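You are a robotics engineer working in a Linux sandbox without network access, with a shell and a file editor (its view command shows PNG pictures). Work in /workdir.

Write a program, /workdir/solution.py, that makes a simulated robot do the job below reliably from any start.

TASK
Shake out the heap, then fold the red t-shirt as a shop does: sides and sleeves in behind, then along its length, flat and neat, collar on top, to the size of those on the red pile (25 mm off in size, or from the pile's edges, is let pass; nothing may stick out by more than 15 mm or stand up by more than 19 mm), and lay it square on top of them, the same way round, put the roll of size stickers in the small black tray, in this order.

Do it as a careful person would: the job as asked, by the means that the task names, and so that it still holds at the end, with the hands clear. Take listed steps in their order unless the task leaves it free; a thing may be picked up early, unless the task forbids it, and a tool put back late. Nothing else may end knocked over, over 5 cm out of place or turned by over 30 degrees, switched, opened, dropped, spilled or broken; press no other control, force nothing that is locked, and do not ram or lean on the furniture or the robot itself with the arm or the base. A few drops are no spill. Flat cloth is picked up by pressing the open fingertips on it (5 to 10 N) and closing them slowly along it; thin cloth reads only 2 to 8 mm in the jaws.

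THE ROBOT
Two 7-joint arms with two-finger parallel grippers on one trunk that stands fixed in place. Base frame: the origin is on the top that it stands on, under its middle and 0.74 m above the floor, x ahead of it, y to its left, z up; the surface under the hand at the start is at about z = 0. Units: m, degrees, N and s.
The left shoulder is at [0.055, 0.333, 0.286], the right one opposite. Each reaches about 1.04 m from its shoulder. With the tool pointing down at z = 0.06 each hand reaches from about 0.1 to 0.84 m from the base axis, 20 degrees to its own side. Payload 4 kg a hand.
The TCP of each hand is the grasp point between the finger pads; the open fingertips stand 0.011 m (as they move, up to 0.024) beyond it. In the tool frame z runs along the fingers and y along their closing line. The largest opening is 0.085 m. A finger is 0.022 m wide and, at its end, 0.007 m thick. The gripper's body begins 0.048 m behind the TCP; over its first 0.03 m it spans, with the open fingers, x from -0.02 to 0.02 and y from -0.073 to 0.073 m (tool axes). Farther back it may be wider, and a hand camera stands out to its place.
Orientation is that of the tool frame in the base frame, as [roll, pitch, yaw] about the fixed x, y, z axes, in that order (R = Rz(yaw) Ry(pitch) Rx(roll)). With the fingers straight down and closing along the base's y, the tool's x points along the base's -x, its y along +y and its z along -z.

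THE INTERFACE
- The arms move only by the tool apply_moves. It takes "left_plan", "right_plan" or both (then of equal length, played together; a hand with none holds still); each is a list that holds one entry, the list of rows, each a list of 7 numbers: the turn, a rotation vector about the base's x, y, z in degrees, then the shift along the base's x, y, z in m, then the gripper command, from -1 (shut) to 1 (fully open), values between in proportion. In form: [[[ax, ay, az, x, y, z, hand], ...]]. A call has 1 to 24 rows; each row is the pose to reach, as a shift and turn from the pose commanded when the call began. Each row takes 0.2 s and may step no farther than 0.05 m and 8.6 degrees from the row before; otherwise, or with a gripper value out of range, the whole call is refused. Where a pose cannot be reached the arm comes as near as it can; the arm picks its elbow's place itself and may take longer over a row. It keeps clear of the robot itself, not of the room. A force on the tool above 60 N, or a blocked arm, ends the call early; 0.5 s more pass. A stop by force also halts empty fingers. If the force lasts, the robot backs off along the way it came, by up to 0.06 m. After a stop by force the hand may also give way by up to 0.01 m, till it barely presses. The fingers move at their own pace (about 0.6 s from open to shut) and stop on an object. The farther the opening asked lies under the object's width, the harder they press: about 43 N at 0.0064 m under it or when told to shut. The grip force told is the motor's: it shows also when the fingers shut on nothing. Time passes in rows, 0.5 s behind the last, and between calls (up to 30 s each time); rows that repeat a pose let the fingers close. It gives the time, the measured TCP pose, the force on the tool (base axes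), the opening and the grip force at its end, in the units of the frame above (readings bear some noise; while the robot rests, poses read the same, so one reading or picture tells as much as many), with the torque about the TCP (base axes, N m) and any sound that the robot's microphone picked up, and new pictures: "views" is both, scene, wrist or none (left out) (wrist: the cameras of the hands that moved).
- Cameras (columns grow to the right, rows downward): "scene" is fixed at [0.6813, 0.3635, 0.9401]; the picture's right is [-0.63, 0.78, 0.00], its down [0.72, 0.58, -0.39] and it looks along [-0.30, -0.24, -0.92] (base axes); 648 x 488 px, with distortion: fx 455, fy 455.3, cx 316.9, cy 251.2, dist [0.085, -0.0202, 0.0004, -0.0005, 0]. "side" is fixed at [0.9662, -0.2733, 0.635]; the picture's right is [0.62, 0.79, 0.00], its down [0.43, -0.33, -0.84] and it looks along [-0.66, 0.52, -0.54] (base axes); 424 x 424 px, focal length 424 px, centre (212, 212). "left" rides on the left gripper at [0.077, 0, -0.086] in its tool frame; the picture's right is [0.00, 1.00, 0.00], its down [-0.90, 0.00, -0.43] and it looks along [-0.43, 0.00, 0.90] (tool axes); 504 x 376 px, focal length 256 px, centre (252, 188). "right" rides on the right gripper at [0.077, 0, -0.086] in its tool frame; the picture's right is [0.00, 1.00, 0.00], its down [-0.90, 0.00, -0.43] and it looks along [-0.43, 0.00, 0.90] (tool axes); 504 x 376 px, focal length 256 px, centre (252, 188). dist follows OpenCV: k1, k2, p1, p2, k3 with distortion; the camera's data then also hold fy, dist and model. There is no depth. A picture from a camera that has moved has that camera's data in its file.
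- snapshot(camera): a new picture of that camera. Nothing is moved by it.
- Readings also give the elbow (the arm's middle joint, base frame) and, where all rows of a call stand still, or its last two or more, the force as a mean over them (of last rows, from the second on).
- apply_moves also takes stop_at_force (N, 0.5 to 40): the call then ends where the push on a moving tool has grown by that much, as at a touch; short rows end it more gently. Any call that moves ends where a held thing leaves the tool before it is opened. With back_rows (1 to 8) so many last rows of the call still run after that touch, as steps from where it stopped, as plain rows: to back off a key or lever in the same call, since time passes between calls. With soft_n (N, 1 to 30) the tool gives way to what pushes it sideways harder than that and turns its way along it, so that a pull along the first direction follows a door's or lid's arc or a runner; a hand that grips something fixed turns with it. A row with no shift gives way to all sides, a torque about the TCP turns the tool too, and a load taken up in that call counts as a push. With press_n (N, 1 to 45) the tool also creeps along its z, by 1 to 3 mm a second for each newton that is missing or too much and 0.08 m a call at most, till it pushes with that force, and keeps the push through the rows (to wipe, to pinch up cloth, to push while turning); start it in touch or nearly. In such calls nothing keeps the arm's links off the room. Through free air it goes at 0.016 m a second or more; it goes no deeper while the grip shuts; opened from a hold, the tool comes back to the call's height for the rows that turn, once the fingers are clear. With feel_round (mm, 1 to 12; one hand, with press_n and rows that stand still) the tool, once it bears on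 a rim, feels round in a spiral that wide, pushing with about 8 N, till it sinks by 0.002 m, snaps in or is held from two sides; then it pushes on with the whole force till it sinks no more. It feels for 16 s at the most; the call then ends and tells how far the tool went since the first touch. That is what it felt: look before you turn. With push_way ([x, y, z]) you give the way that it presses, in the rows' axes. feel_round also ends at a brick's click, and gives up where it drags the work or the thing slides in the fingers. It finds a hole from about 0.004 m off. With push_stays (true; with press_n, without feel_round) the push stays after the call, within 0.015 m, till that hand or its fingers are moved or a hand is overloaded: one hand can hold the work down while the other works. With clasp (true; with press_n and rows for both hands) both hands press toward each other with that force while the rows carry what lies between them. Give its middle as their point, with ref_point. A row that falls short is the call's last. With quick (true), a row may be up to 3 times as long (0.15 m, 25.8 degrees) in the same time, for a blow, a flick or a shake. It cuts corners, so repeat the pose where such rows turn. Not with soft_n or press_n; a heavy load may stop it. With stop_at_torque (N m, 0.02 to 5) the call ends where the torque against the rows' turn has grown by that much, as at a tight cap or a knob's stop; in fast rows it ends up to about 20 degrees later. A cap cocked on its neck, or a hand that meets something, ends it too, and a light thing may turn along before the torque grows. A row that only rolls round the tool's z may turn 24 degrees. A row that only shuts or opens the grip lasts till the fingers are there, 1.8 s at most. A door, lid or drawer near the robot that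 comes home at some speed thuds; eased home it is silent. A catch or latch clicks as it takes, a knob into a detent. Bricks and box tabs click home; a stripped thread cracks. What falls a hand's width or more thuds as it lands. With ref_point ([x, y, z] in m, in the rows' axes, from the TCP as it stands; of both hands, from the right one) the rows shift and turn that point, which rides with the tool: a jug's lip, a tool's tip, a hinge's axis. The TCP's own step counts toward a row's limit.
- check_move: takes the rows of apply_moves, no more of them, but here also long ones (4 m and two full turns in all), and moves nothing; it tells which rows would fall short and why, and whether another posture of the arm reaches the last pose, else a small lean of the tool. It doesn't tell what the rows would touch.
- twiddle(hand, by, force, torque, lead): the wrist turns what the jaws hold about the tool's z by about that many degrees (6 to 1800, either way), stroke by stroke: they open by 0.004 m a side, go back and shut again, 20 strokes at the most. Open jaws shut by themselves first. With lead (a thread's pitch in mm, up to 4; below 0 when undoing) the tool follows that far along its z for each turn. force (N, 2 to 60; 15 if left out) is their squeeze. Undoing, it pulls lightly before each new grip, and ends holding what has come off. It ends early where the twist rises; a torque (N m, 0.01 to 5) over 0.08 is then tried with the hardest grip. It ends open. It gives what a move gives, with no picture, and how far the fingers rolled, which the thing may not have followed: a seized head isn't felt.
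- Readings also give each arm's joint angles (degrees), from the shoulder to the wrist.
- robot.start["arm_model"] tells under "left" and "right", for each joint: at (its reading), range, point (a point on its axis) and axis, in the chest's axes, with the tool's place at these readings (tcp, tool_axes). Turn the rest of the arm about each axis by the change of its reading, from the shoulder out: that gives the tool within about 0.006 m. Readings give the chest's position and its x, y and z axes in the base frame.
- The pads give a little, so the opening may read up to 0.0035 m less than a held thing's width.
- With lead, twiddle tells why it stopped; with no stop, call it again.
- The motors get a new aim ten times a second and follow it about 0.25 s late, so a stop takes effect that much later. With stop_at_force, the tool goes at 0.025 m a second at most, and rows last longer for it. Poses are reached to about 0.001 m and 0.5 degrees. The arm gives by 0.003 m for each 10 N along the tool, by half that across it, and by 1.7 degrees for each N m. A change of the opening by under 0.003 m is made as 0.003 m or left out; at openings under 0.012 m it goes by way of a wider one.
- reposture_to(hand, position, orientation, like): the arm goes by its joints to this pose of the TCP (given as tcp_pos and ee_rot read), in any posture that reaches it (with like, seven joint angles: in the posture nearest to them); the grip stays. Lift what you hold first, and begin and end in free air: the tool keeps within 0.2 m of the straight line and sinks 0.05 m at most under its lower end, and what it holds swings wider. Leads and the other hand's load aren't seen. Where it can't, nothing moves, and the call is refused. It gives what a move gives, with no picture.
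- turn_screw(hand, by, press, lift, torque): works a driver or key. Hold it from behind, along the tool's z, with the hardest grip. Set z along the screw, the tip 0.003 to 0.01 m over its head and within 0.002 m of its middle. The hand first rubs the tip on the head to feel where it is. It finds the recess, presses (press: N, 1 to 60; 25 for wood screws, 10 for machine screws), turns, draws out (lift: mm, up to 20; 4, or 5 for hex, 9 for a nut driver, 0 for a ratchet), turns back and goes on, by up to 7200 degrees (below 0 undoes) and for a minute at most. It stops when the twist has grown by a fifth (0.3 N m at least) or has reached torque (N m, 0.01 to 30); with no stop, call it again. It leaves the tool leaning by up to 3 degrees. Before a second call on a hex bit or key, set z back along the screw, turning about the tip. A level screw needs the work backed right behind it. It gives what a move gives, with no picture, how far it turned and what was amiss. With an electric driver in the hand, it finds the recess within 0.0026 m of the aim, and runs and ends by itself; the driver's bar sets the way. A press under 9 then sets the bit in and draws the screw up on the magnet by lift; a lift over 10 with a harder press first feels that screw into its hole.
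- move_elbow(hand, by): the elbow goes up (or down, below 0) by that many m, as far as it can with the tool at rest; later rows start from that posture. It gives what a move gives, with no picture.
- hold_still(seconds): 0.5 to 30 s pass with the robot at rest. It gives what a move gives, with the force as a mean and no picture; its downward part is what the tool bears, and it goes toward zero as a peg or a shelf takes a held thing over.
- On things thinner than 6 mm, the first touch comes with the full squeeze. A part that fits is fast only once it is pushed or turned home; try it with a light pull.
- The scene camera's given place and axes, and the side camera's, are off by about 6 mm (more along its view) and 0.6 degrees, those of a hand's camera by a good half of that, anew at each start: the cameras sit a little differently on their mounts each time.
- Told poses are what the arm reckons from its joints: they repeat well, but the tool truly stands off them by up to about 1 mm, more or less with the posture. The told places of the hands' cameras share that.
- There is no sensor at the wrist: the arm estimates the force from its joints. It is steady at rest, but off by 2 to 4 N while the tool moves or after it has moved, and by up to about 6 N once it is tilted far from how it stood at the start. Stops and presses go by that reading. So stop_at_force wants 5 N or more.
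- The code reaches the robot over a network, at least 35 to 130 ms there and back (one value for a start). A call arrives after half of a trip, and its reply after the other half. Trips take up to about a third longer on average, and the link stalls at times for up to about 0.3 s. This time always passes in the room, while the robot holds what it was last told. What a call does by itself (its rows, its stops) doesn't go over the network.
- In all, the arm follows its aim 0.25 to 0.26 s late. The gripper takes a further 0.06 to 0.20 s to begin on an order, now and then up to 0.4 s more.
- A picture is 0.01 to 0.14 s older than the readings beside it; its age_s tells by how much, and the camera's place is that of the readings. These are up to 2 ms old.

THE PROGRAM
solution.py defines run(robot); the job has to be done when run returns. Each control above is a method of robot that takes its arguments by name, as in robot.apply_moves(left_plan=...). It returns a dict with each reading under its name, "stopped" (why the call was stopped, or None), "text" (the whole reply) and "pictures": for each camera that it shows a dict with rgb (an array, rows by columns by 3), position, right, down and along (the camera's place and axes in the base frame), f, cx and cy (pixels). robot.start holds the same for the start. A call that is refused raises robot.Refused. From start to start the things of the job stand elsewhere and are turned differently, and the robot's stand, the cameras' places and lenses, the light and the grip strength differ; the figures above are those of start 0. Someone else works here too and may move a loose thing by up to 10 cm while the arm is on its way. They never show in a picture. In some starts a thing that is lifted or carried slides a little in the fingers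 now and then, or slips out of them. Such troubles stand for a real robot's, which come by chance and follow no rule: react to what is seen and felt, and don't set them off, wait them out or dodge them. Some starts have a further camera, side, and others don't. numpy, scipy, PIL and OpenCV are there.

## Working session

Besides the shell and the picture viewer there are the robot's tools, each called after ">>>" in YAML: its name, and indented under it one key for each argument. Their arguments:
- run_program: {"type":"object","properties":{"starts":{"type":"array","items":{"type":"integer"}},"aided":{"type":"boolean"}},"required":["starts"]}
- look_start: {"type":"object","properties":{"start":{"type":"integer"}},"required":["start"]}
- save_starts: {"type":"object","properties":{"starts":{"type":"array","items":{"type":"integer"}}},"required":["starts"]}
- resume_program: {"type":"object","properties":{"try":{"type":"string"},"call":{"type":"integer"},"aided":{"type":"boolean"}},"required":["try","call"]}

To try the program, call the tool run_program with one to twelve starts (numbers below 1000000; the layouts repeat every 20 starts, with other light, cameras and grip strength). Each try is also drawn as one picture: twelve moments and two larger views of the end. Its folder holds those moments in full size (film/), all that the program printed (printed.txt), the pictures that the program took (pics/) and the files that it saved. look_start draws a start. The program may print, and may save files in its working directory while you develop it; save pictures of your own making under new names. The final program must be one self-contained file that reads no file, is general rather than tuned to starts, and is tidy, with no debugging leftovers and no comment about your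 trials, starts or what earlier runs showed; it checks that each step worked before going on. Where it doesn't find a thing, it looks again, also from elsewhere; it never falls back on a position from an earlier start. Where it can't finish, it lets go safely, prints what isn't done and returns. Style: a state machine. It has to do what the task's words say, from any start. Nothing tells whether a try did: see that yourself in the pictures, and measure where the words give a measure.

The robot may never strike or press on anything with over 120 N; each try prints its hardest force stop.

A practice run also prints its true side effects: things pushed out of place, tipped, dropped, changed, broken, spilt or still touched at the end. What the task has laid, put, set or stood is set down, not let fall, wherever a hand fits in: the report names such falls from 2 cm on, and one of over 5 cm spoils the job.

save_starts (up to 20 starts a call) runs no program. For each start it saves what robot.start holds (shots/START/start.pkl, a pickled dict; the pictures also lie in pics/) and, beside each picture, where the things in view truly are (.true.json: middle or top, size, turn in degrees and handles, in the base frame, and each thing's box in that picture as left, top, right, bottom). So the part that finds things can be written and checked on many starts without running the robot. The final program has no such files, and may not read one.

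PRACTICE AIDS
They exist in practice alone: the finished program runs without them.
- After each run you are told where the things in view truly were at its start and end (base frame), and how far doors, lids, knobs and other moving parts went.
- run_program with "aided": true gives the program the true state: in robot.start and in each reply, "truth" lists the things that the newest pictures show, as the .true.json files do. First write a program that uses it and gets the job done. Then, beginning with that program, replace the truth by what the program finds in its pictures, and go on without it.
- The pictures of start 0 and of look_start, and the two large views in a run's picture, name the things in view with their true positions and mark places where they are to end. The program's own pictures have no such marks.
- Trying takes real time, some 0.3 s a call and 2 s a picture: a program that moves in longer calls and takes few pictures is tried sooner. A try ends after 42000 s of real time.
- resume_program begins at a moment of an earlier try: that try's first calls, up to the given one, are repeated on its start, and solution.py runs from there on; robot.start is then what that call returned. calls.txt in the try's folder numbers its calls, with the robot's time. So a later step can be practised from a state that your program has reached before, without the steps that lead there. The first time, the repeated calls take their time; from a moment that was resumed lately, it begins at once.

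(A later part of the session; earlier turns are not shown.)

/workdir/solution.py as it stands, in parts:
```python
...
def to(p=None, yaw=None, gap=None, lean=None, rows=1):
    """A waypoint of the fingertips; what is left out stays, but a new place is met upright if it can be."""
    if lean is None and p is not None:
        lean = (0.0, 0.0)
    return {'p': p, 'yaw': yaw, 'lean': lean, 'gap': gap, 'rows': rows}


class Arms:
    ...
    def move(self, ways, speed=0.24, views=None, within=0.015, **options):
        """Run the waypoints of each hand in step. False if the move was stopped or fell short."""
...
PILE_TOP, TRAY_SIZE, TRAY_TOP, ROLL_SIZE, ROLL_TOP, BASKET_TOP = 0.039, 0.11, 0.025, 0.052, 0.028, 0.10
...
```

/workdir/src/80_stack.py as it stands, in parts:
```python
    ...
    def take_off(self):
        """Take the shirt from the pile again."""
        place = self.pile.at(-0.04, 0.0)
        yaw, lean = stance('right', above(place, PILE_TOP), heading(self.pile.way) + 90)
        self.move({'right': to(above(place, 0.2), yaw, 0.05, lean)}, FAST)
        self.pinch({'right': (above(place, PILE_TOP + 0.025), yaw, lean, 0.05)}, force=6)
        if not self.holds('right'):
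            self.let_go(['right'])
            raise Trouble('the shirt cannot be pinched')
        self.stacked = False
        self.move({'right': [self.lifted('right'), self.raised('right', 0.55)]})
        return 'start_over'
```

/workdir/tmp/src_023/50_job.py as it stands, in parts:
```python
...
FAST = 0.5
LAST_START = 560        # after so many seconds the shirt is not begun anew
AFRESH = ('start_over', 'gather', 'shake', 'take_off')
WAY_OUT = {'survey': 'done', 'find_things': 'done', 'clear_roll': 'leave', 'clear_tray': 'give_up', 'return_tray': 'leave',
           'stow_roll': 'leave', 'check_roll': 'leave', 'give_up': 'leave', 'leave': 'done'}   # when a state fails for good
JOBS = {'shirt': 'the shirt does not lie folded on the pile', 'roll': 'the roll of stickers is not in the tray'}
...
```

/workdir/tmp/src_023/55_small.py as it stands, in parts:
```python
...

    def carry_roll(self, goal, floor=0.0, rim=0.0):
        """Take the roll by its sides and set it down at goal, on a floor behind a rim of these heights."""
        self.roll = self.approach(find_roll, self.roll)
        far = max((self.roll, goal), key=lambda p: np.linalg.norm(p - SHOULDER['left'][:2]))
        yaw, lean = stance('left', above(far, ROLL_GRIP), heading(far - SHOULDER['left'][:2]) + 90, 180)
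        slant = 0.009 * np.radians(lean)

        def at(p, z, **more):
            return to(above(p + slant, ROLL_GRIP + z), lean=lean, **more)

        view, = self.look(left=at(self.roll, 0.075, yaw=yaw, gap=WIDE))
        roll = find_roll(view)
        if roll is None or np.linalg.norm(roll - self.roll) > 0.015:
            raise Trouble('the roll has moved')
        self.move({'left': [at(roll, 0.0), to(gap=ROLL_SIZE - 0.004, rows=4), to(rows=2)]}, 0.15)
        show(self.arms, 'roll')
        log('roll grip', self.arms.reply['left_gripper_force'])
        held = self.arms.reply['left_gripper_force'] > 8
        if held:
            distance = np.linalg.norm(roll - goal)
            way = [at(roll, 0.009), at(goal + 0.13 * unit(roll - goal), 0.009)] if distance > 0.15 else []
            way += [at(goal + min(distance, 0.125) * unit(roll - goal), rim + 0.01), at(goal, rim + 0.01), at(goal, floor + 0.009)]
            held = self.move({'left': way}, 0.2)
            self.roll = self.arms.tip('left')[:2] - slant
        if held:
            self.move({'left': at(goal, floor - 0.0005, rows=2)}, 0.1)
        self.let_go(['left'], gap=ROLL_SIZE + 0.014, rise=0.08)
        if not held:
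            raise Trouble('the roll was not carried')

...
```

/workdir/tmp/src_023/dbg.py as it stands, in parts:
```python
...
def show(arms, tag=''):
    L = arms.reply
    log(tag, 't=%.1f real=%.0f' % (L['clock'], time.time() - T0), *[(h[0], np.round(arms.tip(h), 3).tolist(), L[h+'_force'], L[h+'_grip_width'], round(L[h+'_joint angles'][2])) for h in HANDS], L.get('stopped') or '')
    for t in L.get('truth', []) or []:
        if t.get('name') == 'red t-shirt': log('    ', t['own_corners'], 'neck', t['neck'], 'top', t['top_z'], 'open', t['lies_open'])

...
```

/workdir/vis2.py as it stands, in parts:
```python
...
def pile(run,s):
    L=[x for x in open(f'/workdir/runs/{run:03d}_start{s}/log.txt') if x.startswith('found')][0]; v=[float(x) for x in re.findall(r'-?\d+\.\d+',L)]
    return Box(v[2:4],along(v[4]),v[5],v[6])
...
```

View /workdir/tmp/a.png

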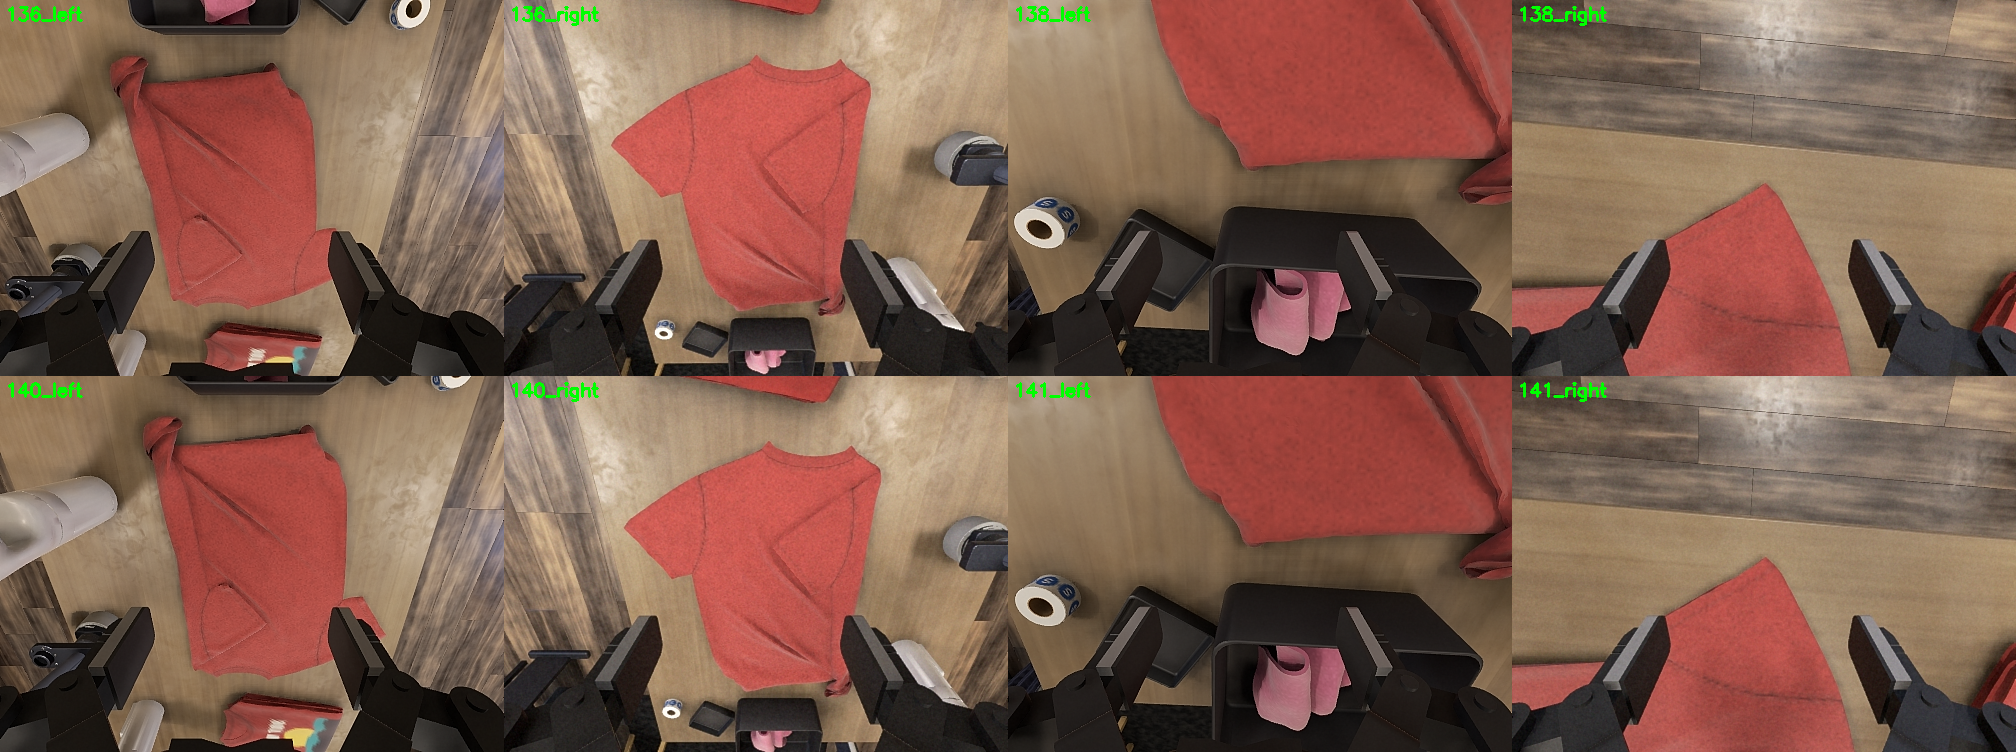

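```bash
cd /workdir; python - <<'E'
import re
def sub(f,a,b):
    t=open(f).read(); assert t.count(a)==1,(f,a,t.count(a)); open(f,'w').write(t.replace(a,b))
sub('src/55_small.py',"""        self.move({'left': [at(roll, 0.0), to(gap=ROLL_SIZE - 0.004, rows=4), to(rows=2)]}, 0.15)
        show(self.arms, 'roll')
        log('roll grip', self.arms.reply['left_gripper_force'])
        held = self.arms.reply['left_gripper_force'] > 8
        if held:
""","""        self.move({'left': at(roll, 0.0)}, 0.15)
        held = self.clasp_roll()
        show(self.arms, 'roll')
        if held:
""")
sub('src/55_small.py',"""    def carry_roll(self""","""    def clasp_roll(self):
        \"\"\"Close the left fingers on the roll, no harder than it takes to hold it. False if they meet nothing.\"\"\"
        for squeeze in (0.004, 0.008):
            self.move({'left': [to(gap=ROLL_SIZE - squeeze, rows=4), to(rows=2)]})
            log('roll grip', self.arms.reply['left_gripper_force'])
            if self.arms.reply['left_gripper_force'] > 8:
                return True
        return False

    def carry_roll(self""")
sub('src/50_job.py',"LAST_START = 560 ","LAST_START = 900 ")
sub('src/50_job.py',"""'check_roll': 'leave', 'give_up': 'leave', 'leave': 'done'}   # when a state fails for good""",
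"""'check_roll': 'leave', 'take_off': 'give_up', 'give_up': 'leave', 'leave': 'done'}""")
sub('src/50_job.py',"""WAY_OUT = {""","""# Where to go on when one of these states has failed for good.
WAY_OUT = {""")
sub('src/80_stack.py',"""        place = self.pile.at(-0.04, 0.0)
""","""        place = self.pile.at(*((-0.04, 0.0), (-0.11, 0.0), (0.04, 0.05), (-0.08, -0.05))[self.setbacks['take_off'] % 4])
""")
E
python final.py; python lint.py solution.py; cd tmp; timeout 550 python ../mock2.py 14:none 5:spill 2>&1 | tail -30; cd ..; cat mock2.py | head -70
```

```text
1562 lines
unused def run
call 96 right short [0.    1.897] [ 107.  -21.   32.  120.   23.   68. -173.] [ 0.23 -0.12  0.32]
Done.
14:none 339 gather shake spread take_s turn_o fold_n fold_f fold_l stack flatte inspec return stow_r check_ leave (np.float64(0.04), 47, 49)
Setback in inspect: the shirt does not lie square on the pile.
Done.
5:spill 562 gather shake spread take_s turn_o fold_n fold_f fold_l stack flatte inspec take_o start_ shake spread take_s turn_o fold_n fold_f fold_l stack flatte inspec return stow_r check_ leave (np.float64(0.027), 17, 35)
import sys; sys.path.insert(0,'/workdir')
from mock import *
for a in sys.argv[1:]:
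    n,what=a.split(':'); m=Mock(int(n)); once={what}; seq=[]
    keep=(P.Cloth.spill,P.Arms.width,P.Job.__getattribute__)
    def spill(s,b):
        if 'spill' in once: once.clear(); return 1
        return keep[0](s,b)
    def width(s,h):
        if 'twist' in once and sys._getframe(1).f_code.co_name=='fold_near': once.clear(); return 0.003
        if 'thin' in once and sys._getframe(1).f_code.co_name=='take_edges': return 0.003 if len(seq)<16 else keep[1](s,h)
        return keep[1](s,h)
    def get(s,k):
        if sys._getframe(1).f_code.co_name=='run' and k not in('after','undone'): seq.append(k[:6])
        return object.__getattribute__(s,k)
    P.Cloth.spill,P.Arms.width,P.Job.__getattribute__=spill,width,get
    P.run(m); print(a,round(m.t),' '.join(seq[4:]),getattr(m,'worst',''))
    P.Cloth.spill,P.Arms.width,P.Job.__getattribute__=keep
```

```bash
cd /workdir; cp solution.py tmp/cand.py; cp solution.py tmp/solution_025.py; rm -rf tmp/src_025; cp -r src tmp/src_025; diff tmp/solution_023.py solution.py
```

```text
629c629
<         sure = (best > 0.3) & (best > rival + 0.12)
---
>         sure = (best > 0.3) & (best > rival + 0.12) & self.is_red(views[1], heights)
632a633,638
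>     def is_red(self, view, heights):
>         """Which places lie well within plain red cloth; the table and the print mislead."""
>         at = view.pixels(np.dstack([self.places, heights])).astype(np.float32)
>         image = cv2.remap(view.image, at[..., 0], at[..., 1], cv2.INTER_LINEAR)
>         return ndimage.binary_erosion(Plan(image[..., :3], image[..., 3] > 0.99, None).red, iterations=2)
> 
658c664
< LAST_START = 560        # after so many seconds the shirt is not begun anew
---
> LAST_START = 900        # after so many seconds the shirt is not begun anew
659a666
> # Where to go on when one of these states has failed for good.
661c668
<            'stow_roll': 'leave', 'check_roll': 'leave', 'give_up': 'leave', 'leave': 'done'}   # when a state fails for good
---
>            'stow_roll': 'leave', 'check_roll': 'leave', 'take_off': 'give_up', 'give_up': 'leave', 'leave': 'done'}
905a913,920
>     def clasp_roll(self):
>         """Close the left fingers on the roll, no harder than it takes to hold it. False if they meet nothing."""
>         for squeeze in (0.004, 0.008):
>             self.move({'left': [to(gap=ROLL_SIZE - squeeze, rows=4), to(rows=2)]})
>             if self.arms.reply['left_gripper_force'] > 8:
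>                 return True
>         return False
> 
920,921c935,936
<         self.move({'left': [at(roll, 0.0), to(gap=ROLL_SIZE - 0.004, rows=4), to(rows=2)]}, 0.15)
<         held = self.arms.reply['left_gripper_force'] > 8
---
>         self.move({'left': at(roll, 0.0)}, 0.15)
>         held = self.clasp_roll()
1495c1510
<         place = self.pile.at(-0.04, 0.0)
---
>         place = self.pile.at(*((-0.04, 0.0), (-0.11, 0.0), (0.04, 0.05), (-0.08, -0.05))[self.setbacks['take_off'] % 4])
```

>>> run_program:
  starts: [120,121,122,127,128,131,133,134,135,136,137,139]

```text
start 120: the program ran to its end; ended at 459 s after 171 calls; force stops 0; side effects: none; picture: runs/025_start120/film.png
truly, at the start (base frame, m): red t-shirt middle [0.494, -0.005, 0.041], its own corners (two of the hem, then the upper outer ends) [[0.399, -0.018, 0.009], [0.502, 0.017, 0.001], [0.408, -0.112, 0.008], [0.419, 0.059, 0.001]], the middle of its top edge [0.6, -0.039, 0.004], 12% lying open; roll of size stickers middle [0.647, 0.333, 0.014], turned 79.0 degrees; band tray top [0.481, 0.351, 0.004], turned 115.0 degrees; small black tray middle [0.481, 0.351, 0.013], turned 115.0 degrees; pink face towel middle [0.41, 0.616, 0.033], its own corners [[0.42, 0.584, 0.007], [0.365, 0.708, 0.027], [0.468, 0.6, 0.007], [0.384, 0.518, 0.043]], 18% lying open; towel basket middle [0.395, 0.62, 0.05], turned 90.0 degrees
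truly, at the end (base frame, m): red t-shirt middle [0.507, -0.397, 0.05], its own corners (two of the hem, then the upper outer ends) [[0.34, -0.451, 0.041], [0.374, -0.373, 0.053], [0.492, -0.459, 0.048], [0.52, -0.363, 0.055]], the middle of its top edge [0.328, -0.389, 0.041], 28% lying open; roll of size stickers middle [0.483, 0.357, 0.018], turned 88.0 degrees; band tray top [0.484, 0.355, 0.004], turned 115.0 degrees; small black tray middle [0.484, 0.355, 0.013], turned 115.0 degrees; pink face towel middle [0.41, 0.616, 0.033], its own corners [[0.42, 0.584, 0.007], [0.365, 0.708, 0.027], [0.468, 0.6, 0.007], [0.384, 0.518, 0.043]], 18% lying open; towel basket middle [0.395, 0.62, 0.05], turned 90.0 degrees; folded red t-shirt middle [0.481, -0.397, 0.029], turned 92.0 degrees; folded red t-shirt middle [0.476, -0.402, 0.009], turned 89.0 degrees
Setback in stow_roll: the roll was not carried.
Done.

start 121: the program ran to its end; ended at 375 s after 150 calls; force stops 0; side effects: none; picture: runs/025_start121/film.png
truly, at the start (base frame, m): red t-shirt middle [0.506, 0.065, 0.041], its own corners (two of the hem, then the upper outer ends) [[0.601, 0.078, 0.009], [0.498, 0.043, 0.001], [0.592, 0.172, 0.008], [0.581, 0.001, 0.001]], the middle of its top edge [0.4, 0.099, 0.004], 12% lying open; roll of size stickers middle [0.672, 0.435, 0.014], turned 79.0 degrees; band tray top [0.526, 0.441, 0.004], turned 85.0 degrees; pink face towel middle [0.41, 0.716, 0.033], its own corners [[0.42, 0.684, 0.007], [0.365, 0.808, 0.027], [0.468, 0.7, 0.007], [0.384, 0.618, 0.043]], 18% lying open; towel basket middle [0.395, 0.72, 0.05], turned 90.0 degrees; small black tray middle [0.526, 0.441, 0.013], turned 85.0 degrees
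truly, at the end (base frame, m): red t-shirt middle [0.558, -0.311, 0.05], its own corners (two of the hem, then the upper outer ends) [[0.401, -0.38, 0.044], [0.441, -0.28, 0.054], [0.6, -0.242, 0.06], [0.542, -0.277, 0.061]], the middle of its top edge [0.379, -0.293, 0.042], 28% lying open; roll of size stickers middle [0.532, 0.445, 0.018], turned 78.0 degrees; band tray top [0.531, 0.443, 0.004], turned 85.0 degrees; small black tray middle [0.531, 0.443, 0.013], turned 85.0 degrees; pink face towel middle [0.41, 0.716, 0.033], its own corners [[0.42, 0.684, 0.007], [0.365, 0.808, 0.027], [0.468, 0.7, 0.007], [0.384, 0.618, 0.043]], 18% lying open; towel basket middle [0.395, 0.72, 0.05], turned 90.0 degrees; folded red t-shirt middle [0.533, -0.312, 0.029], turned 88.0 degrees; folded red t-shirt middle [0.528, -0.312, 0.009], turned 86.0 degrees
Done.

start 122: the program ran to its end; ended at 857 s after 341 calls; force stops 0; side effects: none; picture: runs/025_start122/film.png
truly, at the start (base frame, m): red t-shirt middle [0.506, 0.065, 0.041], its own corners (two of the hem, then the upper outer ends) [[0.601, 0.078, 0.009], [0.498, 0.043, 0.001], [0.592, 0.172, 0.008], [0.581, 0.001, 0.001]], the middle of its top edge [0.4, 0.099, 0.004], 12% lying open; roll of size stickers middle [0.67, 0.409, 0.014], turned 83.0 degrees; band tray top [0.535, 0.445, 0.004], turned -150.0 degrees; small black tray middle [0.535, 0.445, 0.013], turned -150.0 degrees; pink face towel middle [0.41, 0.716, 0.033], its own corners [[0.42, 0.684, 0.007], [0.365, 0.808, 0.027], [0.468, 0.7, 0.007], [0.384, 0.618, 0.043]], 18% lying open; towel basket middle [0.395, 0.72, 0.05], turned 90.0 degrees; folded red t-shirt middle [0.518, -0.276, 0.029], turned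 72.0 degrees; folded red t-shirt middle [0.515, -0.288, 0.009], turned 69.0 degrees
truly, at the end (base frame, m): red t-shirt middle [0.539, -0.28, 0.051], its own corners (two of the hem, then the upper outer ends) [[0.356, -0.306, 0.041], [0.441, -0.258, 0.048], [0.567, -0.233, 0.055], [0.534, -0.239, 0.058]], the middle of its top edge [0.37, -0.215, 0.041], 28% lying open; roll of size stickers middle [0.55, 0.461, 0.018], turned 73.0 degrees; band tray top [0.536, 0.449, 0.004], turned -151.0 degrees; small black tray middle [0.536, 0.449, 0.013], turned -151.0 degrees; pink face towel middle [0.41, 0.716, 0.033], its own corners [[0.42, 0.684, 0.007], [0.365, 0.808, 0.027], [0.468, 0.7, 0.007], [0.384, 0.618, 0.043]], 18% lying open; towel basket middle [0.395, 0.72, 0.05], turned 90.0 degrees; folded red t-shirt middle [0.518, -0.276, 0.029], turned 72.0 degrees; folded red t-shirt middle [0.515, -0.288, 0.009], turned 69.0 degrees
Setback in flatten: the shirt does not lie flat on the pile.
Setback in take_off: the shirt cannot be pinched.
Setback in take_off: the shirt cannot be pinched.
Setback in shake: the shirt did not hang from a corner.
Setback in take_shoulder: the shirt was lifted by its other sleeve.
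Setback in stow_roll: the roll was not carried.
Done.

start 127: the program ran to its end; ended at 426 s after 170 calls; force stops 4, the hardest at 343 N; side effects: none; picture: runs/025_start127/film.png
truly, at the start (base frame, m): red t-shirt middle [0.494, 0.095, 0.041], its own corners (two of the hem, then the upper outer ends) [[0.399, 0.082, 0.009], [0.502, 0.117, 0.001], [0.408, -0.012, 0.008], [0.419, 0.159, 0.001]], the middle of its top edge [0.6, 0.061, 0.004], 12% lying open; roll of size stickers middle [0.665, 0.439, 0.014], turned 81.0 degrees; band tray top [0.548, 0.428, 0.004], turned -12.0 degrees; small black tray middle [0.548, 0.428, 0.013], turned -12.0 degrees; pink face towel middle [0.41, 0.716, 0.033], its own corners [[0.42, 0.684, 0.007], [0.365, 0.808, 0.027], [0.468, 0.7, 0.007], [0.384, 0.618, 0.043]], 18% lying open; towel basket middle [0.395, 0.72, 0.05], turned 90.0 degrees
truly, at the end (base frame, m): red t-shirt middle [0.527, -0.28, 0.05], its own corners (two of the hem, then the upper outer ends) [[0.357, -0.331, 0.041], [0.399, -0.227, 0.049], [0.554, -0.246, 0.054], [0.52, -0.25, 0.057]], the middle of its top edge [0.359, -0.253, 0.041], 29% lying open; roll of size stickers middle [0.551, 0.425, 0.018], turned 80.0 degrees; band tray top [0.549, 0.427, 0.004], turned -12.0 degrees; small black tray middle [0.549, 0.427, 0.013], turned -12.0 degrees; folded red t-shirt middle [0.508, -0.28, 0.029], turned 82.0 degrees; pink face towel middle [0.417, 0.75, 0.033], its own corners [[0.427, 0.717, 0.007], [0.371, 0.841, 0.027], [0.478, 0.733, 0.007], [0.391, 0.651, 0.043]], 18% lying open; towel basket middle [0.401, 0.754, 0.05], turned 90.0 degrees; folded red t-shirt middle [0.504, -0.28, 0.009], turned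 80.0 degrees
Setback in fold_length: the collar end has slipped from the fingers.
Done.

start 128: the program ran to its end; ended at 381 s after 145 calls; force stops 0; side effects: none; picture: runs/025_start128/film.png
truly, at the start (base frame, m): red t-shirt middle [0.494, -0.005, 0.041], its own corners (two of the hem, then the upper outer ends) [[0.399, -0.018, 0.009], [0.502, 0.017, 0.001], [0.408, -0.112, 0.008], [0.419, 0.059, 0.001]], the middle of its top edge [0.6, -0.039, 0.004], 12% lying open; roll of size stickers middle [0.695, 0.315, 0.014], turned 81.0 degrees; band tray top [0.489, 0.347, 0.004], turned 81.0 degrees; small black tray middle [0.489, 0.347, 0.013], turned 81.0 degrees; pink face towel middle [0.41, 0.616, 0.033], its own corners [[0.42, 0.584, 0.007], [0.365, 0.708, 0.027], [0.468, 0.6, 0.007], [0.384, 0.518, 0.043]], 18% lying open; towel basket middle [0.395, 0.62, 0.05], turned 90.0 degrees
truly, at the end (base frame, m): red t-shirt middle [0.49, -0.397, 0.05], its own corners (two of the hem, then the upper outer ends) [[0.321, -0.433, 0.041], [0.391, -0.382, 0.048], [0.485, -0.355, 0.049], [0.496, -0.347, 0.06]], the middle of its top edge [0.32, -0.366, 0.041], 28% lying open; roll of size stickers middle [0.494, 0.361, 0.018], turned 82.0 degrees; band tray top [0.492, 0.354, 0.004], turned 81.0 degrees; small black tray middle [0.492, 0.354, 0.013], turned 81.0 degrees; pink face towel middle [0.41, 0.616, 0.033], its own corners [[0.42, 0.584, 0.007], [0.365, 0.708, 0.027], [0.468, 0.6, 0.007], [0.384, 0.518, 0.043]], 18% lying open; towel basket middle [0.395, 0.62, 0.05], turned 90.0 degrees; folded red t-shirt middle [0.463, -0.398, 0.029], turned 80.0 degrees; folded red t-shirt middle [0.459, -0.401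, 0.009], turned 77.0 degrees
Done.

start 131: the program ran to its end; ended at 434 s after 173 calls; force stops 0; side effects: none; picture: runs/025_start131/film.png
truly, at the start (base frame, m): red t-shirt middle [0.456, -0.085, 0.041], its own corners (two of the hem, then the upper outer ends) [[0.551, -0.072, 0.009], [0.448, -0.107, 0.001], [0.542, 0.022, 0.008], [0.531, -0.149, 0.001]], the middle of its top edge [0.35, -0.051, 0.004], 12% lying open; roll of size stickers middle [0.646, 0.263, 0.014], turned 84.0 degrees; band tray top [0.478, 0.314, 0.004], turned 102.0 degrees; small black tray middle [0.478, 0.314, 0.013], turned 102.0 degrees; pink face towel middle [0.36, 0.566, 0.033], its own corners [[0.37, 0.534, 0.007], [0.315, 0.658, 0.027], [0.418, 0.55, 0.007], [0.334, 0.468, 0.043]], 18% lying open; towel basket middle [0.345, 0.57, 0.05], turned 90.0 degrees; folded red t-shirt middle [0.383, -0.46, 0.029], turned 86.0 degrees; folded red t-shirt middle [0.378, -0.458, 0.009], turned 83.0 degrees
truly, at the end (base frame, m): red t-shirt middle [0.417, -0.454, 0.05], its own corners (two of the hem, then the upper outer ends) [[0.306, -0.51, 0.046], [0.308, -0.442, 0.047], [0.401, -0.496, 0.044], [0.396, -0.396, 0.053]], the middle of its top edge [0.258, -0.443, 0.041], 27% lying open; roll of size stickers middle [0.48, 0.323, 0.018], turned 85.0 degrees; band tray top [0.482, 0.32, 0.004], turned 101.0 degrees; small black tray middle [0.482, 0.32, 0.013], turned 101.0 degrees; pink face towel middle [0.36, 0.566, 0.033], its own corners [[0.37, 0.534, 0.007], [0.315, 0.658, 0.027], [0.418, 0.55, 0.007], [0.334, 0.468, 0.043]], 18% lying open; towel basket middle [0.345, 0.57, 0.05], turned 90.0 degrees; folded red t-shirt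 middle [0.383, -0.46, 0.029], turned 86.0 degrees; folded red t-shirt middle [0.378, -0.458, 0.009], turned 83.0 degrees
Done.

start 133: the program ran to its end; ended at 843 s after 320 calls; force stops 0; side effects: none; picture: runs/025_start133/film.png
truly, at the start (base frame, m): red t-shirt middle [0.506, -0.035, 0.041], its own corners (two of the hem, then the upper outer ends) [[0.601, -0.022, 0.009], [0.498, -0.057, 0.001], [0.592, 0.072, 0.008], [0.581, -0.099, 0.001]], the middle of its top edge [0.4, -0.001, 0.004], 12% lying open; roll of size stickers middle [0.693, 0.326, 0.014], turned 105.0 degrees; band tray top [0.516, 0.354, 0.004], turned 93.0 degrees; small black tray middle [0.516, 0.354, 0.013], turned 93.0 degrees; pink face towel middle [0.41, 0.616, 0.033], its own corners [[0.42, 0.584, 0.007], [0.365, 0.708, 0.027], [0.468, 0.6, 0.007], [0.384, 0.518, 0.043]], 18% lying open; towel basket middle [0.395, 0.62, 0.05], turned 90.0 degrees
truly, at the end (base frame, m): red t-shirt middle [0.452, -0.387, 0.05], its own corners (two of the hem, then the upper outer ends) [[0.33, -0.536, 0.043], [0.329, -0.393, 0.054], [0.478, -0.36, 0.053], [0.4, -0.347, 0.054]], the middle of its top edge [0.283, -0.431, 0.041], 28% lying open; roll of size stickers middle [0.519, 0.355, 0.018], turned 105.0 degrees; band tray top [0.519, 0.355, 0.004], turned 93.0 degrees; small black tray middle [0.519, 0.355, 0.013], turned 93.0 degrees; pink face towel middle [0.41, 0.616, 0.033], its own corners [[0.42, 0.584, 0.007], [0.365, 0.708, 0.027], [0.468, 0.6, 0.007], [0.384, 0.518, 0.043]], 18% lying open; towel basket middle [0.395, 0.62, 0.05], turned 90.0 degrees; folded red t-shirt middle [0.436, -0.39, 0.029], turned 107.0 degrees;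 folded red t-shirt middle [0.436, -0.394, 0.009], turned 105.0 degrees
Setback in fold_length: the collar end has slipped from the fingers.
Setback in draw_back: the hem is not seen.
Setback in draw_back: the hem is not seen.
Setback in draw_back: the hem is not seen.
Setback in gather: the corner of the cloth cannot be pinched.
Setback in take_shoulder: the shirt does not lie spread between a cuff and its hem.
Setback in take_shoulder: the shirt was lifted by its other sleeve.
Done.

start 134: the program ran to its end; ended at 542 s after 199 calls; force stops 0; side effects: none; picture: runs/025_start134/film.png
truly, at the start (base frame, m): red t-shirt middle [0.406, -0.135, 0.041], its own corners (two of the hem, then the upper outer ends) [[0.501, -0.122, 0.009], [0.398, -0.157, 0.001], [0.492, -0.028, 0.008], [0.481, -0.199, 0.001]], the middle of its top edge [0.3, -0.101, 0.004], 12% lying open; roll of size stickers middle [0.555, 0.221, 0.014], turned 111.0 degrees; band tray top [0.426, 0.261, 0.004], turned 77.0 degrees; small black tray middle [0.426, 0.261, 0.013], turned 77.0 degrees; folded red t-shirt middle [0.366, -0.446, 0.029], turned 88.0 degrees; folded red t-shirt middle [0.36, -0.448, 0.009], turned 86.0 degrees
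truly, at the end (base frame, m): red t-shirt middle [0.395, -0.441, 0.051], its own corners (two of the hem, then the upper outer ends) [[0.252, -0.497, 0.041], [0.272, -0.45, 0.054], [0.398, -0.411, 0.048], [0.405, -0.413, 0.059]], the middle of its top edge [0.217, -0.431, 0.041], 27% lying open; roll of size stickers middle [0.43, 0.268, 0.018], turned 114.0 degrees; band tray top [0.428, 0.265, 0.004], turned 76.0 degrees; small black tray middle [0.428, 0.265, 0.013], turned 76.0 degrees; pink face towel middle [0.309, 0.521, 0.033], its own corners [[0.319, 0.489, 0.007], [0.264, 0.613, 0.027], [0.367, 0.505, 0.007], [0.283, 0.423, 0.043]], 18% lying open; towel basket middle [0.294, 0.525, 0.05], turned 90.0 degrees; folded red t-shirt middle [0.366, -0.446, 0.029], turned 88.0 degrees; folded red t-shirt middle [0.36, -0.448, 0.009], turned 86.0 degrees
Setback in take_shoulder: the shirt was lifted by its other sleeve.
Setback in take_shoulder: the shirt was lifted by its other sleeve.
Done.

start 135: the program ran to its end; ended at 388 s after 145 calls; force stops 0; side effects: none; picture: runs/025_start135/film.png
truly, at the start (base frame, m): red t-shirt middle [0.444, -0.055, 0.041], its own corners (two of the hem, then the upper outer ends) [[0.349, -0.068, 0.009], [0.452, -0.033, 0.001], [0.358, -0.162, 0.008], [0.369, 0.009, 0.001]], the middle of its top edge [0.55, -0.089, 0.004], 12% lying open; roll of size stickers middle [0.606, 0.279, 0.014], turned 51.0 degrees; band tray top [0.454, 0.291, 0.004], turned 119.0 degrees; small black tray middle [0.454, 0.291, 0.013], turned 119.0 degrees; pink face towel middle [0.36, 0.566, 0.033], its own corners [[0.37, 0.534, 0.007], [0.315, 0.658, 0.027], [0.418, 0.55, 0.007], [0.334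, 0.468, 0.043]], 18% lying open; towel basket middle [0.345, 0.57, 0.05], turned 90.0 degrees
truly, at the end (base frame, m): red t-shirt middle [0.386, -0.413, 0.05], its own corners (two of the hem, then the upper outer ends) [[0.223, -0.507, 0.042], [0.256, -0.401, 0.05], [0.402, -0.392, 0.053], [0.36, -0.367, 0.053]], the middle of its top edge [0.214, -0.411, 0.041], 27% lying open; roll of size stickers middle [0.457, 0.288, 0.018], turned 52.0 degrees; band tray top [0.455, 0.289, 0.004], turned 119.0 degrees; small black tray middle [0.455, 0.289, 0.013], turned 119.0 degrees; pink face towel middle [0.36, 0.566, 0.033], its own corners [[0.37, 0.534, 0.007], [0.315, 0.658, 0.027], [0.418, 0.55, 0.007], [0.334, 0.468, 0.043]], 18% lying open; towel basket middle [0.345, 0.57, 0.05], turned 90.0 degrees; folded red t-shirt middle [0.377, -0.43, 0.029], turned 95.0 degrees; folded red t-shirt middle [0.373, -0.438, 0.009], turned 92.0 degrees
Done.

start 136: the program ran to its end; ended at 417 s after 152 calls; force stops 0; side effects: none; picture: runs/025_start136/film.png
truly, at the start (base frame, m): red t-shirt middle [0.494, -0.005, 0.041], its own corners (two of the hem, then the upper outer ends) [[0.399, -0.018, 0.009], [0.502, 0.017, 0.001], [0.408, -0.112, 0.008], [0.419, 0.059, 0.001]], the middle of its top edge [0.6, -0.039, 0.004], 12% lying open; roll of size stickers middle [0.656, 0.321, 0.014], turned 84.0 degrees; band tray top [0.496, 0.363, 0.004], turned 87.0 degrees; small black tray middle [0.496, 0.363, 0.013], turned 87.0 degrees; pink face towel middle [0.41, 0.616, 0.033], its own corners [[0.42, 0.584, 0.007], [0.365, 0.708, 0.027], [0.468, 0.6, 0.007], [0.384, 0.518, 0.043]], 18% lying open; towel basket middle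 [0.395, 0.62, 0.05], turned 90.0 degrees
truly, at the end (base frame, m): red t-shirt middle [0.526, -0.388, 0.05], its own corners (two of the hem, then the upper outer ends) [[0.37, -0.48, 0.041], [0.423, -0.402, 0.048], [0.523, -0.415, 0.044], [0.519, -0.363, 0.063]], the middle of its top edge [0.347, -0.391, 0.041], 29% lying open; roll of size stickers middle [0.501, 0.37, 0.018], turned 85.0 degrees; band tray top [0.501, 0.366, 0.004], turned 86.0 degrees; small black tray middle [0.501, 0.366, 0.013], turned 86.0 degrees; pink face towel middle [0.41, 0.616, 0.033], its own corners [[0.42, 0.584, 0.007], [0.365, 0.708, 0.027], [0.468, 0.6, 0.007], [0.384, 0.518, 0.043]], 18% lying open; towel basket middle [0.395, 0.62, 0.05], turned 90.0 degrees; folded red t-shirt middle [0.501, -0.391, 0.029], turned 92.0 degrees; folded red t-shirt middle [0.497, -0.397, 0.009], turned 90.0 degrees
Done.

start 137: the program ran to its end; ended at 375 s after 149 calls; force stops 0; side effects: none; picture: runs/025_start137/film.png
truly, at the start (base frame, m): red t-shirt middle [0.494, 0.095, 0.041], its own corners (two of the hem, then the upper outer ends) [[0.399, 0.082, 0.009], [0.502, 0.117, 0.001], [0.408, -0.012, 0.008], [0.419, 0.159, 0.001]], the middle of its top edge [0.6, 0.061, 0.004], 12% lying open; roll of size stickers middle [0.687, 0.43, 0.014], turned 80.0 degrees; band tray top [0.509, 0.447, 0.004], turned 112.0 degrees; small black tray middle [0.509, 0.447, 0.013], turned 112.0 degrees; pink face towel middle [0.41, 0.716, 0.033], its own corners [[0.42, 0.684, 0.007], [0.365, 0.808, 0.027], [0.468, 0.7, 0.007], [0.384, 0.618, 0.043]], 18% lying open; towel basket middle [0.395, 0.72, 0.05], turned 90.0 degrees; folded red t-shirt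 middle [0.545, -0.275, 0.029], turned 86.0 degrees; folded red t-shirt middle [0.54, -0.274, 0.009], turned 84.0 degrees
truly, at the end (base frame, m): red t-shirt middle [0.559, -0.278, 0.05], its own corners (two of the hem, then the upper outer ends) [[0.403, -0.304, 0.041], [0.439, -0.255, 0.05], [0.496, -0.288, 0.045], [0.529, -0.218, 0.053]], the middle of its top edge [0.403, -0.245, 0.041], 26% lying open; roll of size stickers middle [0.513, 0.452, 0.018], turned 79.0 degrees; band tray top [0.511, 0.449, 0.004], turned 113.0 degrees; small black tray middle [0.511, 0.449, 0.013], turned 113.0 degrees; pink face towel middle [0.41, 0.716, 0.033], its own corners [[0.42, 0.684, 0.007], [0.365, 0.808, 0.027], [0.468, 0.7, 0.007], [0.384, 0.618, 0.043]], 18% lying open; towel basket middle [0.395, 0.72, 0.05], turned 90.0 degrees; folded red t-shirt middle [0.545, -0.275, 0.029], turned 86.0 degrees; folded red t-shirt middle [0.54, -0.274, 0.009], turned 84.0 degrees
Done.

start 139: the program ran to its end; ended at 375 s after 143 calls; force stops 0; side effects: none; picture: runs/025_start139/film.png
truly, at the start (base frame, m): red t-shirt middle [0.494, 0.095, 0.041], its own corners (two of the hem, then the upper outer ends) [[0.399, 0.082, 0.009], [0.502, 0.117, 0.001], [0.408, -0.012, 0.008], [0.419, 0.159, 0.001]], the middle of its top edge [0.6, 0.061, 0.004], 12% lying open; roll of size stickers middle [0.651, 0.421, 0.014], turned 77.0 degrees; band tray top [0.507, 0.457, 0.004], turned 86.0 degrees; small black tray middle [0.507, 0.457, 0.013], turned 86.0 degrees; pink face towel middle [0.41, 0.716, 0.033], its own corners [[0.42, 0.684, 0.007], [0.365, 0.808, 0.027], [0.468, 0.7, 0.007], [0.384, 0.618, 0.043]], 18% lying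 open; towel basket middle [0.395, 0.72, 0.05], turned 90.0 degrees
truly, at the end (base frame, m): red t-shirt middle [0.528, -0.285, 0.049], its own corners (two of the hem, then the upper outer ends) [[0.36, -0.288, 0.042], [0.42, -0.207, 0.049], [0.565, -0.248, 0.049], [0.525, -0.248, 0.057]], the middle of its top edge [0.359, -0.227, 0.041], 29% lying open; roll of size stickers middle [0.512, 0.463, 0.018], turned 75.0 degrees; band tray top [0.512, 0.46, 0.004], turned 86.0 degrees; small black tray middle [0.512, 0.46, 0.013], turned 86.0 degrees; pink face towel middle [0.41, 0.716, 0.033], its own corners [[0.42, 0.684, 0.007], [0.365, 0.808, 0.027], [0.468, 0.7, 0.007], [0.384, 0.618, 0.043]], 18% lying open; towel basket middle [0.395, 0.72, 0.05], turned 90.0 degrees; folded red t-shirt middle [0.515, -0.285, 0.029], turned 74.0 degrees; folded red t-shirt middle [0.512, -0.295, 0.009], turned 71.0 degrees
Done.
```

```bash
cd /workdir; cat runs/025_start127/printed.txt; ls runs/025_start127/pics | grep png | tr '\n' ' '; echo; ls runs/025_start127/film; sed -n 85,135p runs/025_start127/calls.txt
```

```text
Setback in fold_length: the collar end has slipped from the fingers.
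Done.
000_left.png 000_right.png 000_scene.png 000_side.png 005_left.png 005_right.png 006_left.png 006_right.png 009_left.png 010_left.png 018_left.png 025_left.png 025_right.png 027_left.png 027_right.png 028_left.png 028_right.png 032_right.png 042_left.png 044_left.png 057_right.png 060_right.png 071_left.png 082_left.png 082_right.png 086_left.png 086_right.png 099_left.png 099_right.png 109_left.png 128_left.png 128_right.png 136_left.png 136_right.png 141_left.png 141_right.png 186_right.png 189_right.png 190_right.png 191_right.png 193_left.png 199_left.png 200_left.png 201_left.png 207_left.png 
00_0s.png
01_29s.png
02_48s.png
03_72s.png
04_100s.png
05_122s.png
06_158s.png
07_192s.png
08_243s.png
09_305s.png
10_360s.png
11_426s.png
85 224.3 s apply_moves
86 226.8 s apply_moves
87 229.0 s apply_moves
88 230.4 s apply_moves
89 231.5 s apply_moves
90 232.6 s apply_moves
91 235.1 s apply_moves
92 237.3 s apply_moves
93 238.2 s apply_moves
94 239.2 s apply_moves
95 240.4 s apply_moves
96 242.8 s apply_moves
97 244.1 s apply_moves
98 246.3 s apply_moves
99 249.3 s apply_moves
100 254.9 s reposture_to
101 258.1 s apply_moves
102 259.5 s apply_moves
103 260.6 s apply_moves
104 263.0 s apply_moves
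105 267.2 s apply_moves
106 271.6 s apply_moves
107 273.7 s apply_moves
108 276.1 s apply_moves
109 277.6 s apply_moves
110 281.4 s apply_moves
111 284.0 s reposture_to
112 287.4 s apply_moves
113 289.5 s apply_moves
114 290.5 s apply_moves
115 293.0 s apply_moves
116 296.3 s apply_moves
117 301.4 s apply_moves
118 304.9 s apply_moves
119 307.9 s apply_moves
120 309.3 s apply_moves
121 312.8 s apply_moves
122 314.4 s apply_moves
123 323.1 s reposture_to
124 325.1 s apply_moves
125 327.7 s apply_moves
126 329.9 s apply_moves
127 332.1 s apply_moves
128 334.3 s apply_moves
129 336.5 s apply_moves
130 338.7 s apply_moves
131 340.9 s apply_moves
132 343.1 s apply_moves
133 345.3 s apply_moves
134 347.4 s apply_moves
135 349.6 s apply_moves
```

View /workdir/runs/025_start127/film.png

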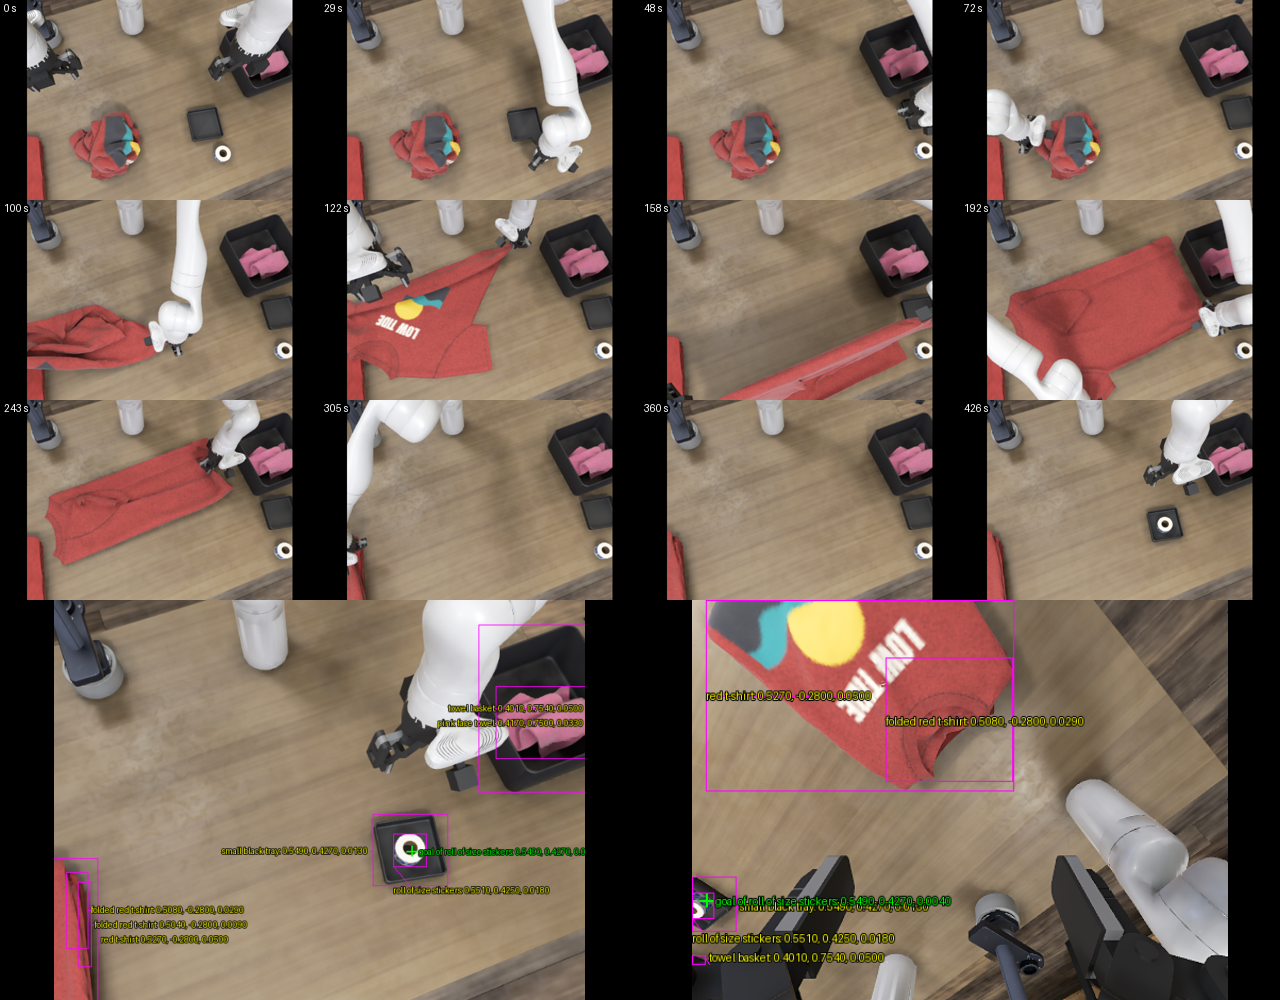

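```bash
cd /workdir; sed -n 68,100p runs/025_start127/calls.txt | tr '\n' ';'; python - <<'E'
import cv2,numpy as np,json
d='runs/025_start127/'
n=['pics/086_left','pics/099_left','pics/099_right','pics/109_left','pics/128_left','pics/128_right','film/07_192s','film/08_243s']
ims=[cv2.putText(cv2.resize(cv2.imread(d+k+'.png'),(504,376)),k,(5,20),0,.6,(0,255,0),2) for k in n]
cv2.imwrite('tmp/a.png',np.vstack([np.hstack(ims[:4]),np.hstack(ims[4:])]))
for k in n[:6]: print(k, open(d+k+'.json').read()[:400].replace('\n',' '))
E
```

```text
68 187.2 s apply_moves;69 188.3 s apply_moves;70 191.8 s apply_moves;71 195.4 s apply_moves;72 197.7 s apply_moves;73 200.1 s apply_moves;74 204.3 s apply_moves;75 206.7 s apply_moves;76 208.1 s apply_moves;77 209.3 s apply_moves;78 211.7 s apply_moves;79 213.0 s apply_moves;80 215.8 s apply_moves;81 217.8 s apply_moves;82 219.9 s apply_moves;83 222.1 s apply_moves;84 223.2 s apply_moves;85 224.3 s apply_moves;86 226.8 s apply_moves;87 229.0 s apply_moves;88 230.4 s apply_moves;89 231.5 s apply_moves;90 232.6 s apply_moves;91 235.1 s apply_moves;92 237.3 s apply_moves;93 238.2 s apply_moves;94 239.2 s apply_moves;95 240.4 s apply_moves;96 242.8 s apply_moves;97 244.1 s apply_moves;98 246.3 s apply_moves;99 249.3 s apply_moves;100 254.9 s reposture_to;pics/086_left {"position": [0.6201, 0.4919, 0.2605], "right": [-0.9996, -0.0287, 0.0064], "down": [-0.0232, 0.9043, 0.4264], "along": [-0.0181, 0.426, -0.9045], "f": 256.4, "cx": 252.0, "cy": 188.0, "age_s": 0.035}
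pics/099_left {"position": [0.3648, 0.5708, 0.53], "right": [1.0, -0.0016, -0.0021], "down": [-0.0005, -0.901, 0.4338], "along": [-0.0025, -0.4338, -0.901], "f": 256.4, "cx": 252.0, "cy": 188.0, "age_s": 0.026}
pics/099_right {"position": [0.3785, -0.063, 0.5306], "right": [-1.0, -0.0046, -0.0013], "down": [-0.0046, 0.9016, 0.4325], "along": [-0.0008, 0.4325, -0.9016], "f": 256.4, "cx": 252.0, "cy": 188.0, "age_s": 0.044}
pics/109_left {"position": [0.364, 0.344, 0.5498], "right": [-0.0038, -1.0, 0.0045], "down": [-0.9725, 0.0048, 0.2333], "along": [-0.2333, -0.0035, -0.9725], "f": 256.4, "cx": 252.0, "cy": 188.0, "age_s": 0.052}
pics/128_left {"position": [0.3644, 0.5701, 0.5287], "right": [1.0, 0.0006, 0.0021], "down": [-0.0004, -0.902, 0.4317], "along": [0.0021, -0.4317, -0.902], "f": 256.4, "cx": 252.0, "cy": 188.0, "age_s": 0.034}
pics/128_right {"position": [0.3771, -0.0624, 0.5301], "right": [-1.0, -0.0004, 0.0003], "down": [-0.0003, 0.9026, 0.4305], "along": [-0.0004, 0.4305, -0.9026], "f": 256.4, "cx": 252.0, "cy": 188.0, "age_s": 0.052}
```

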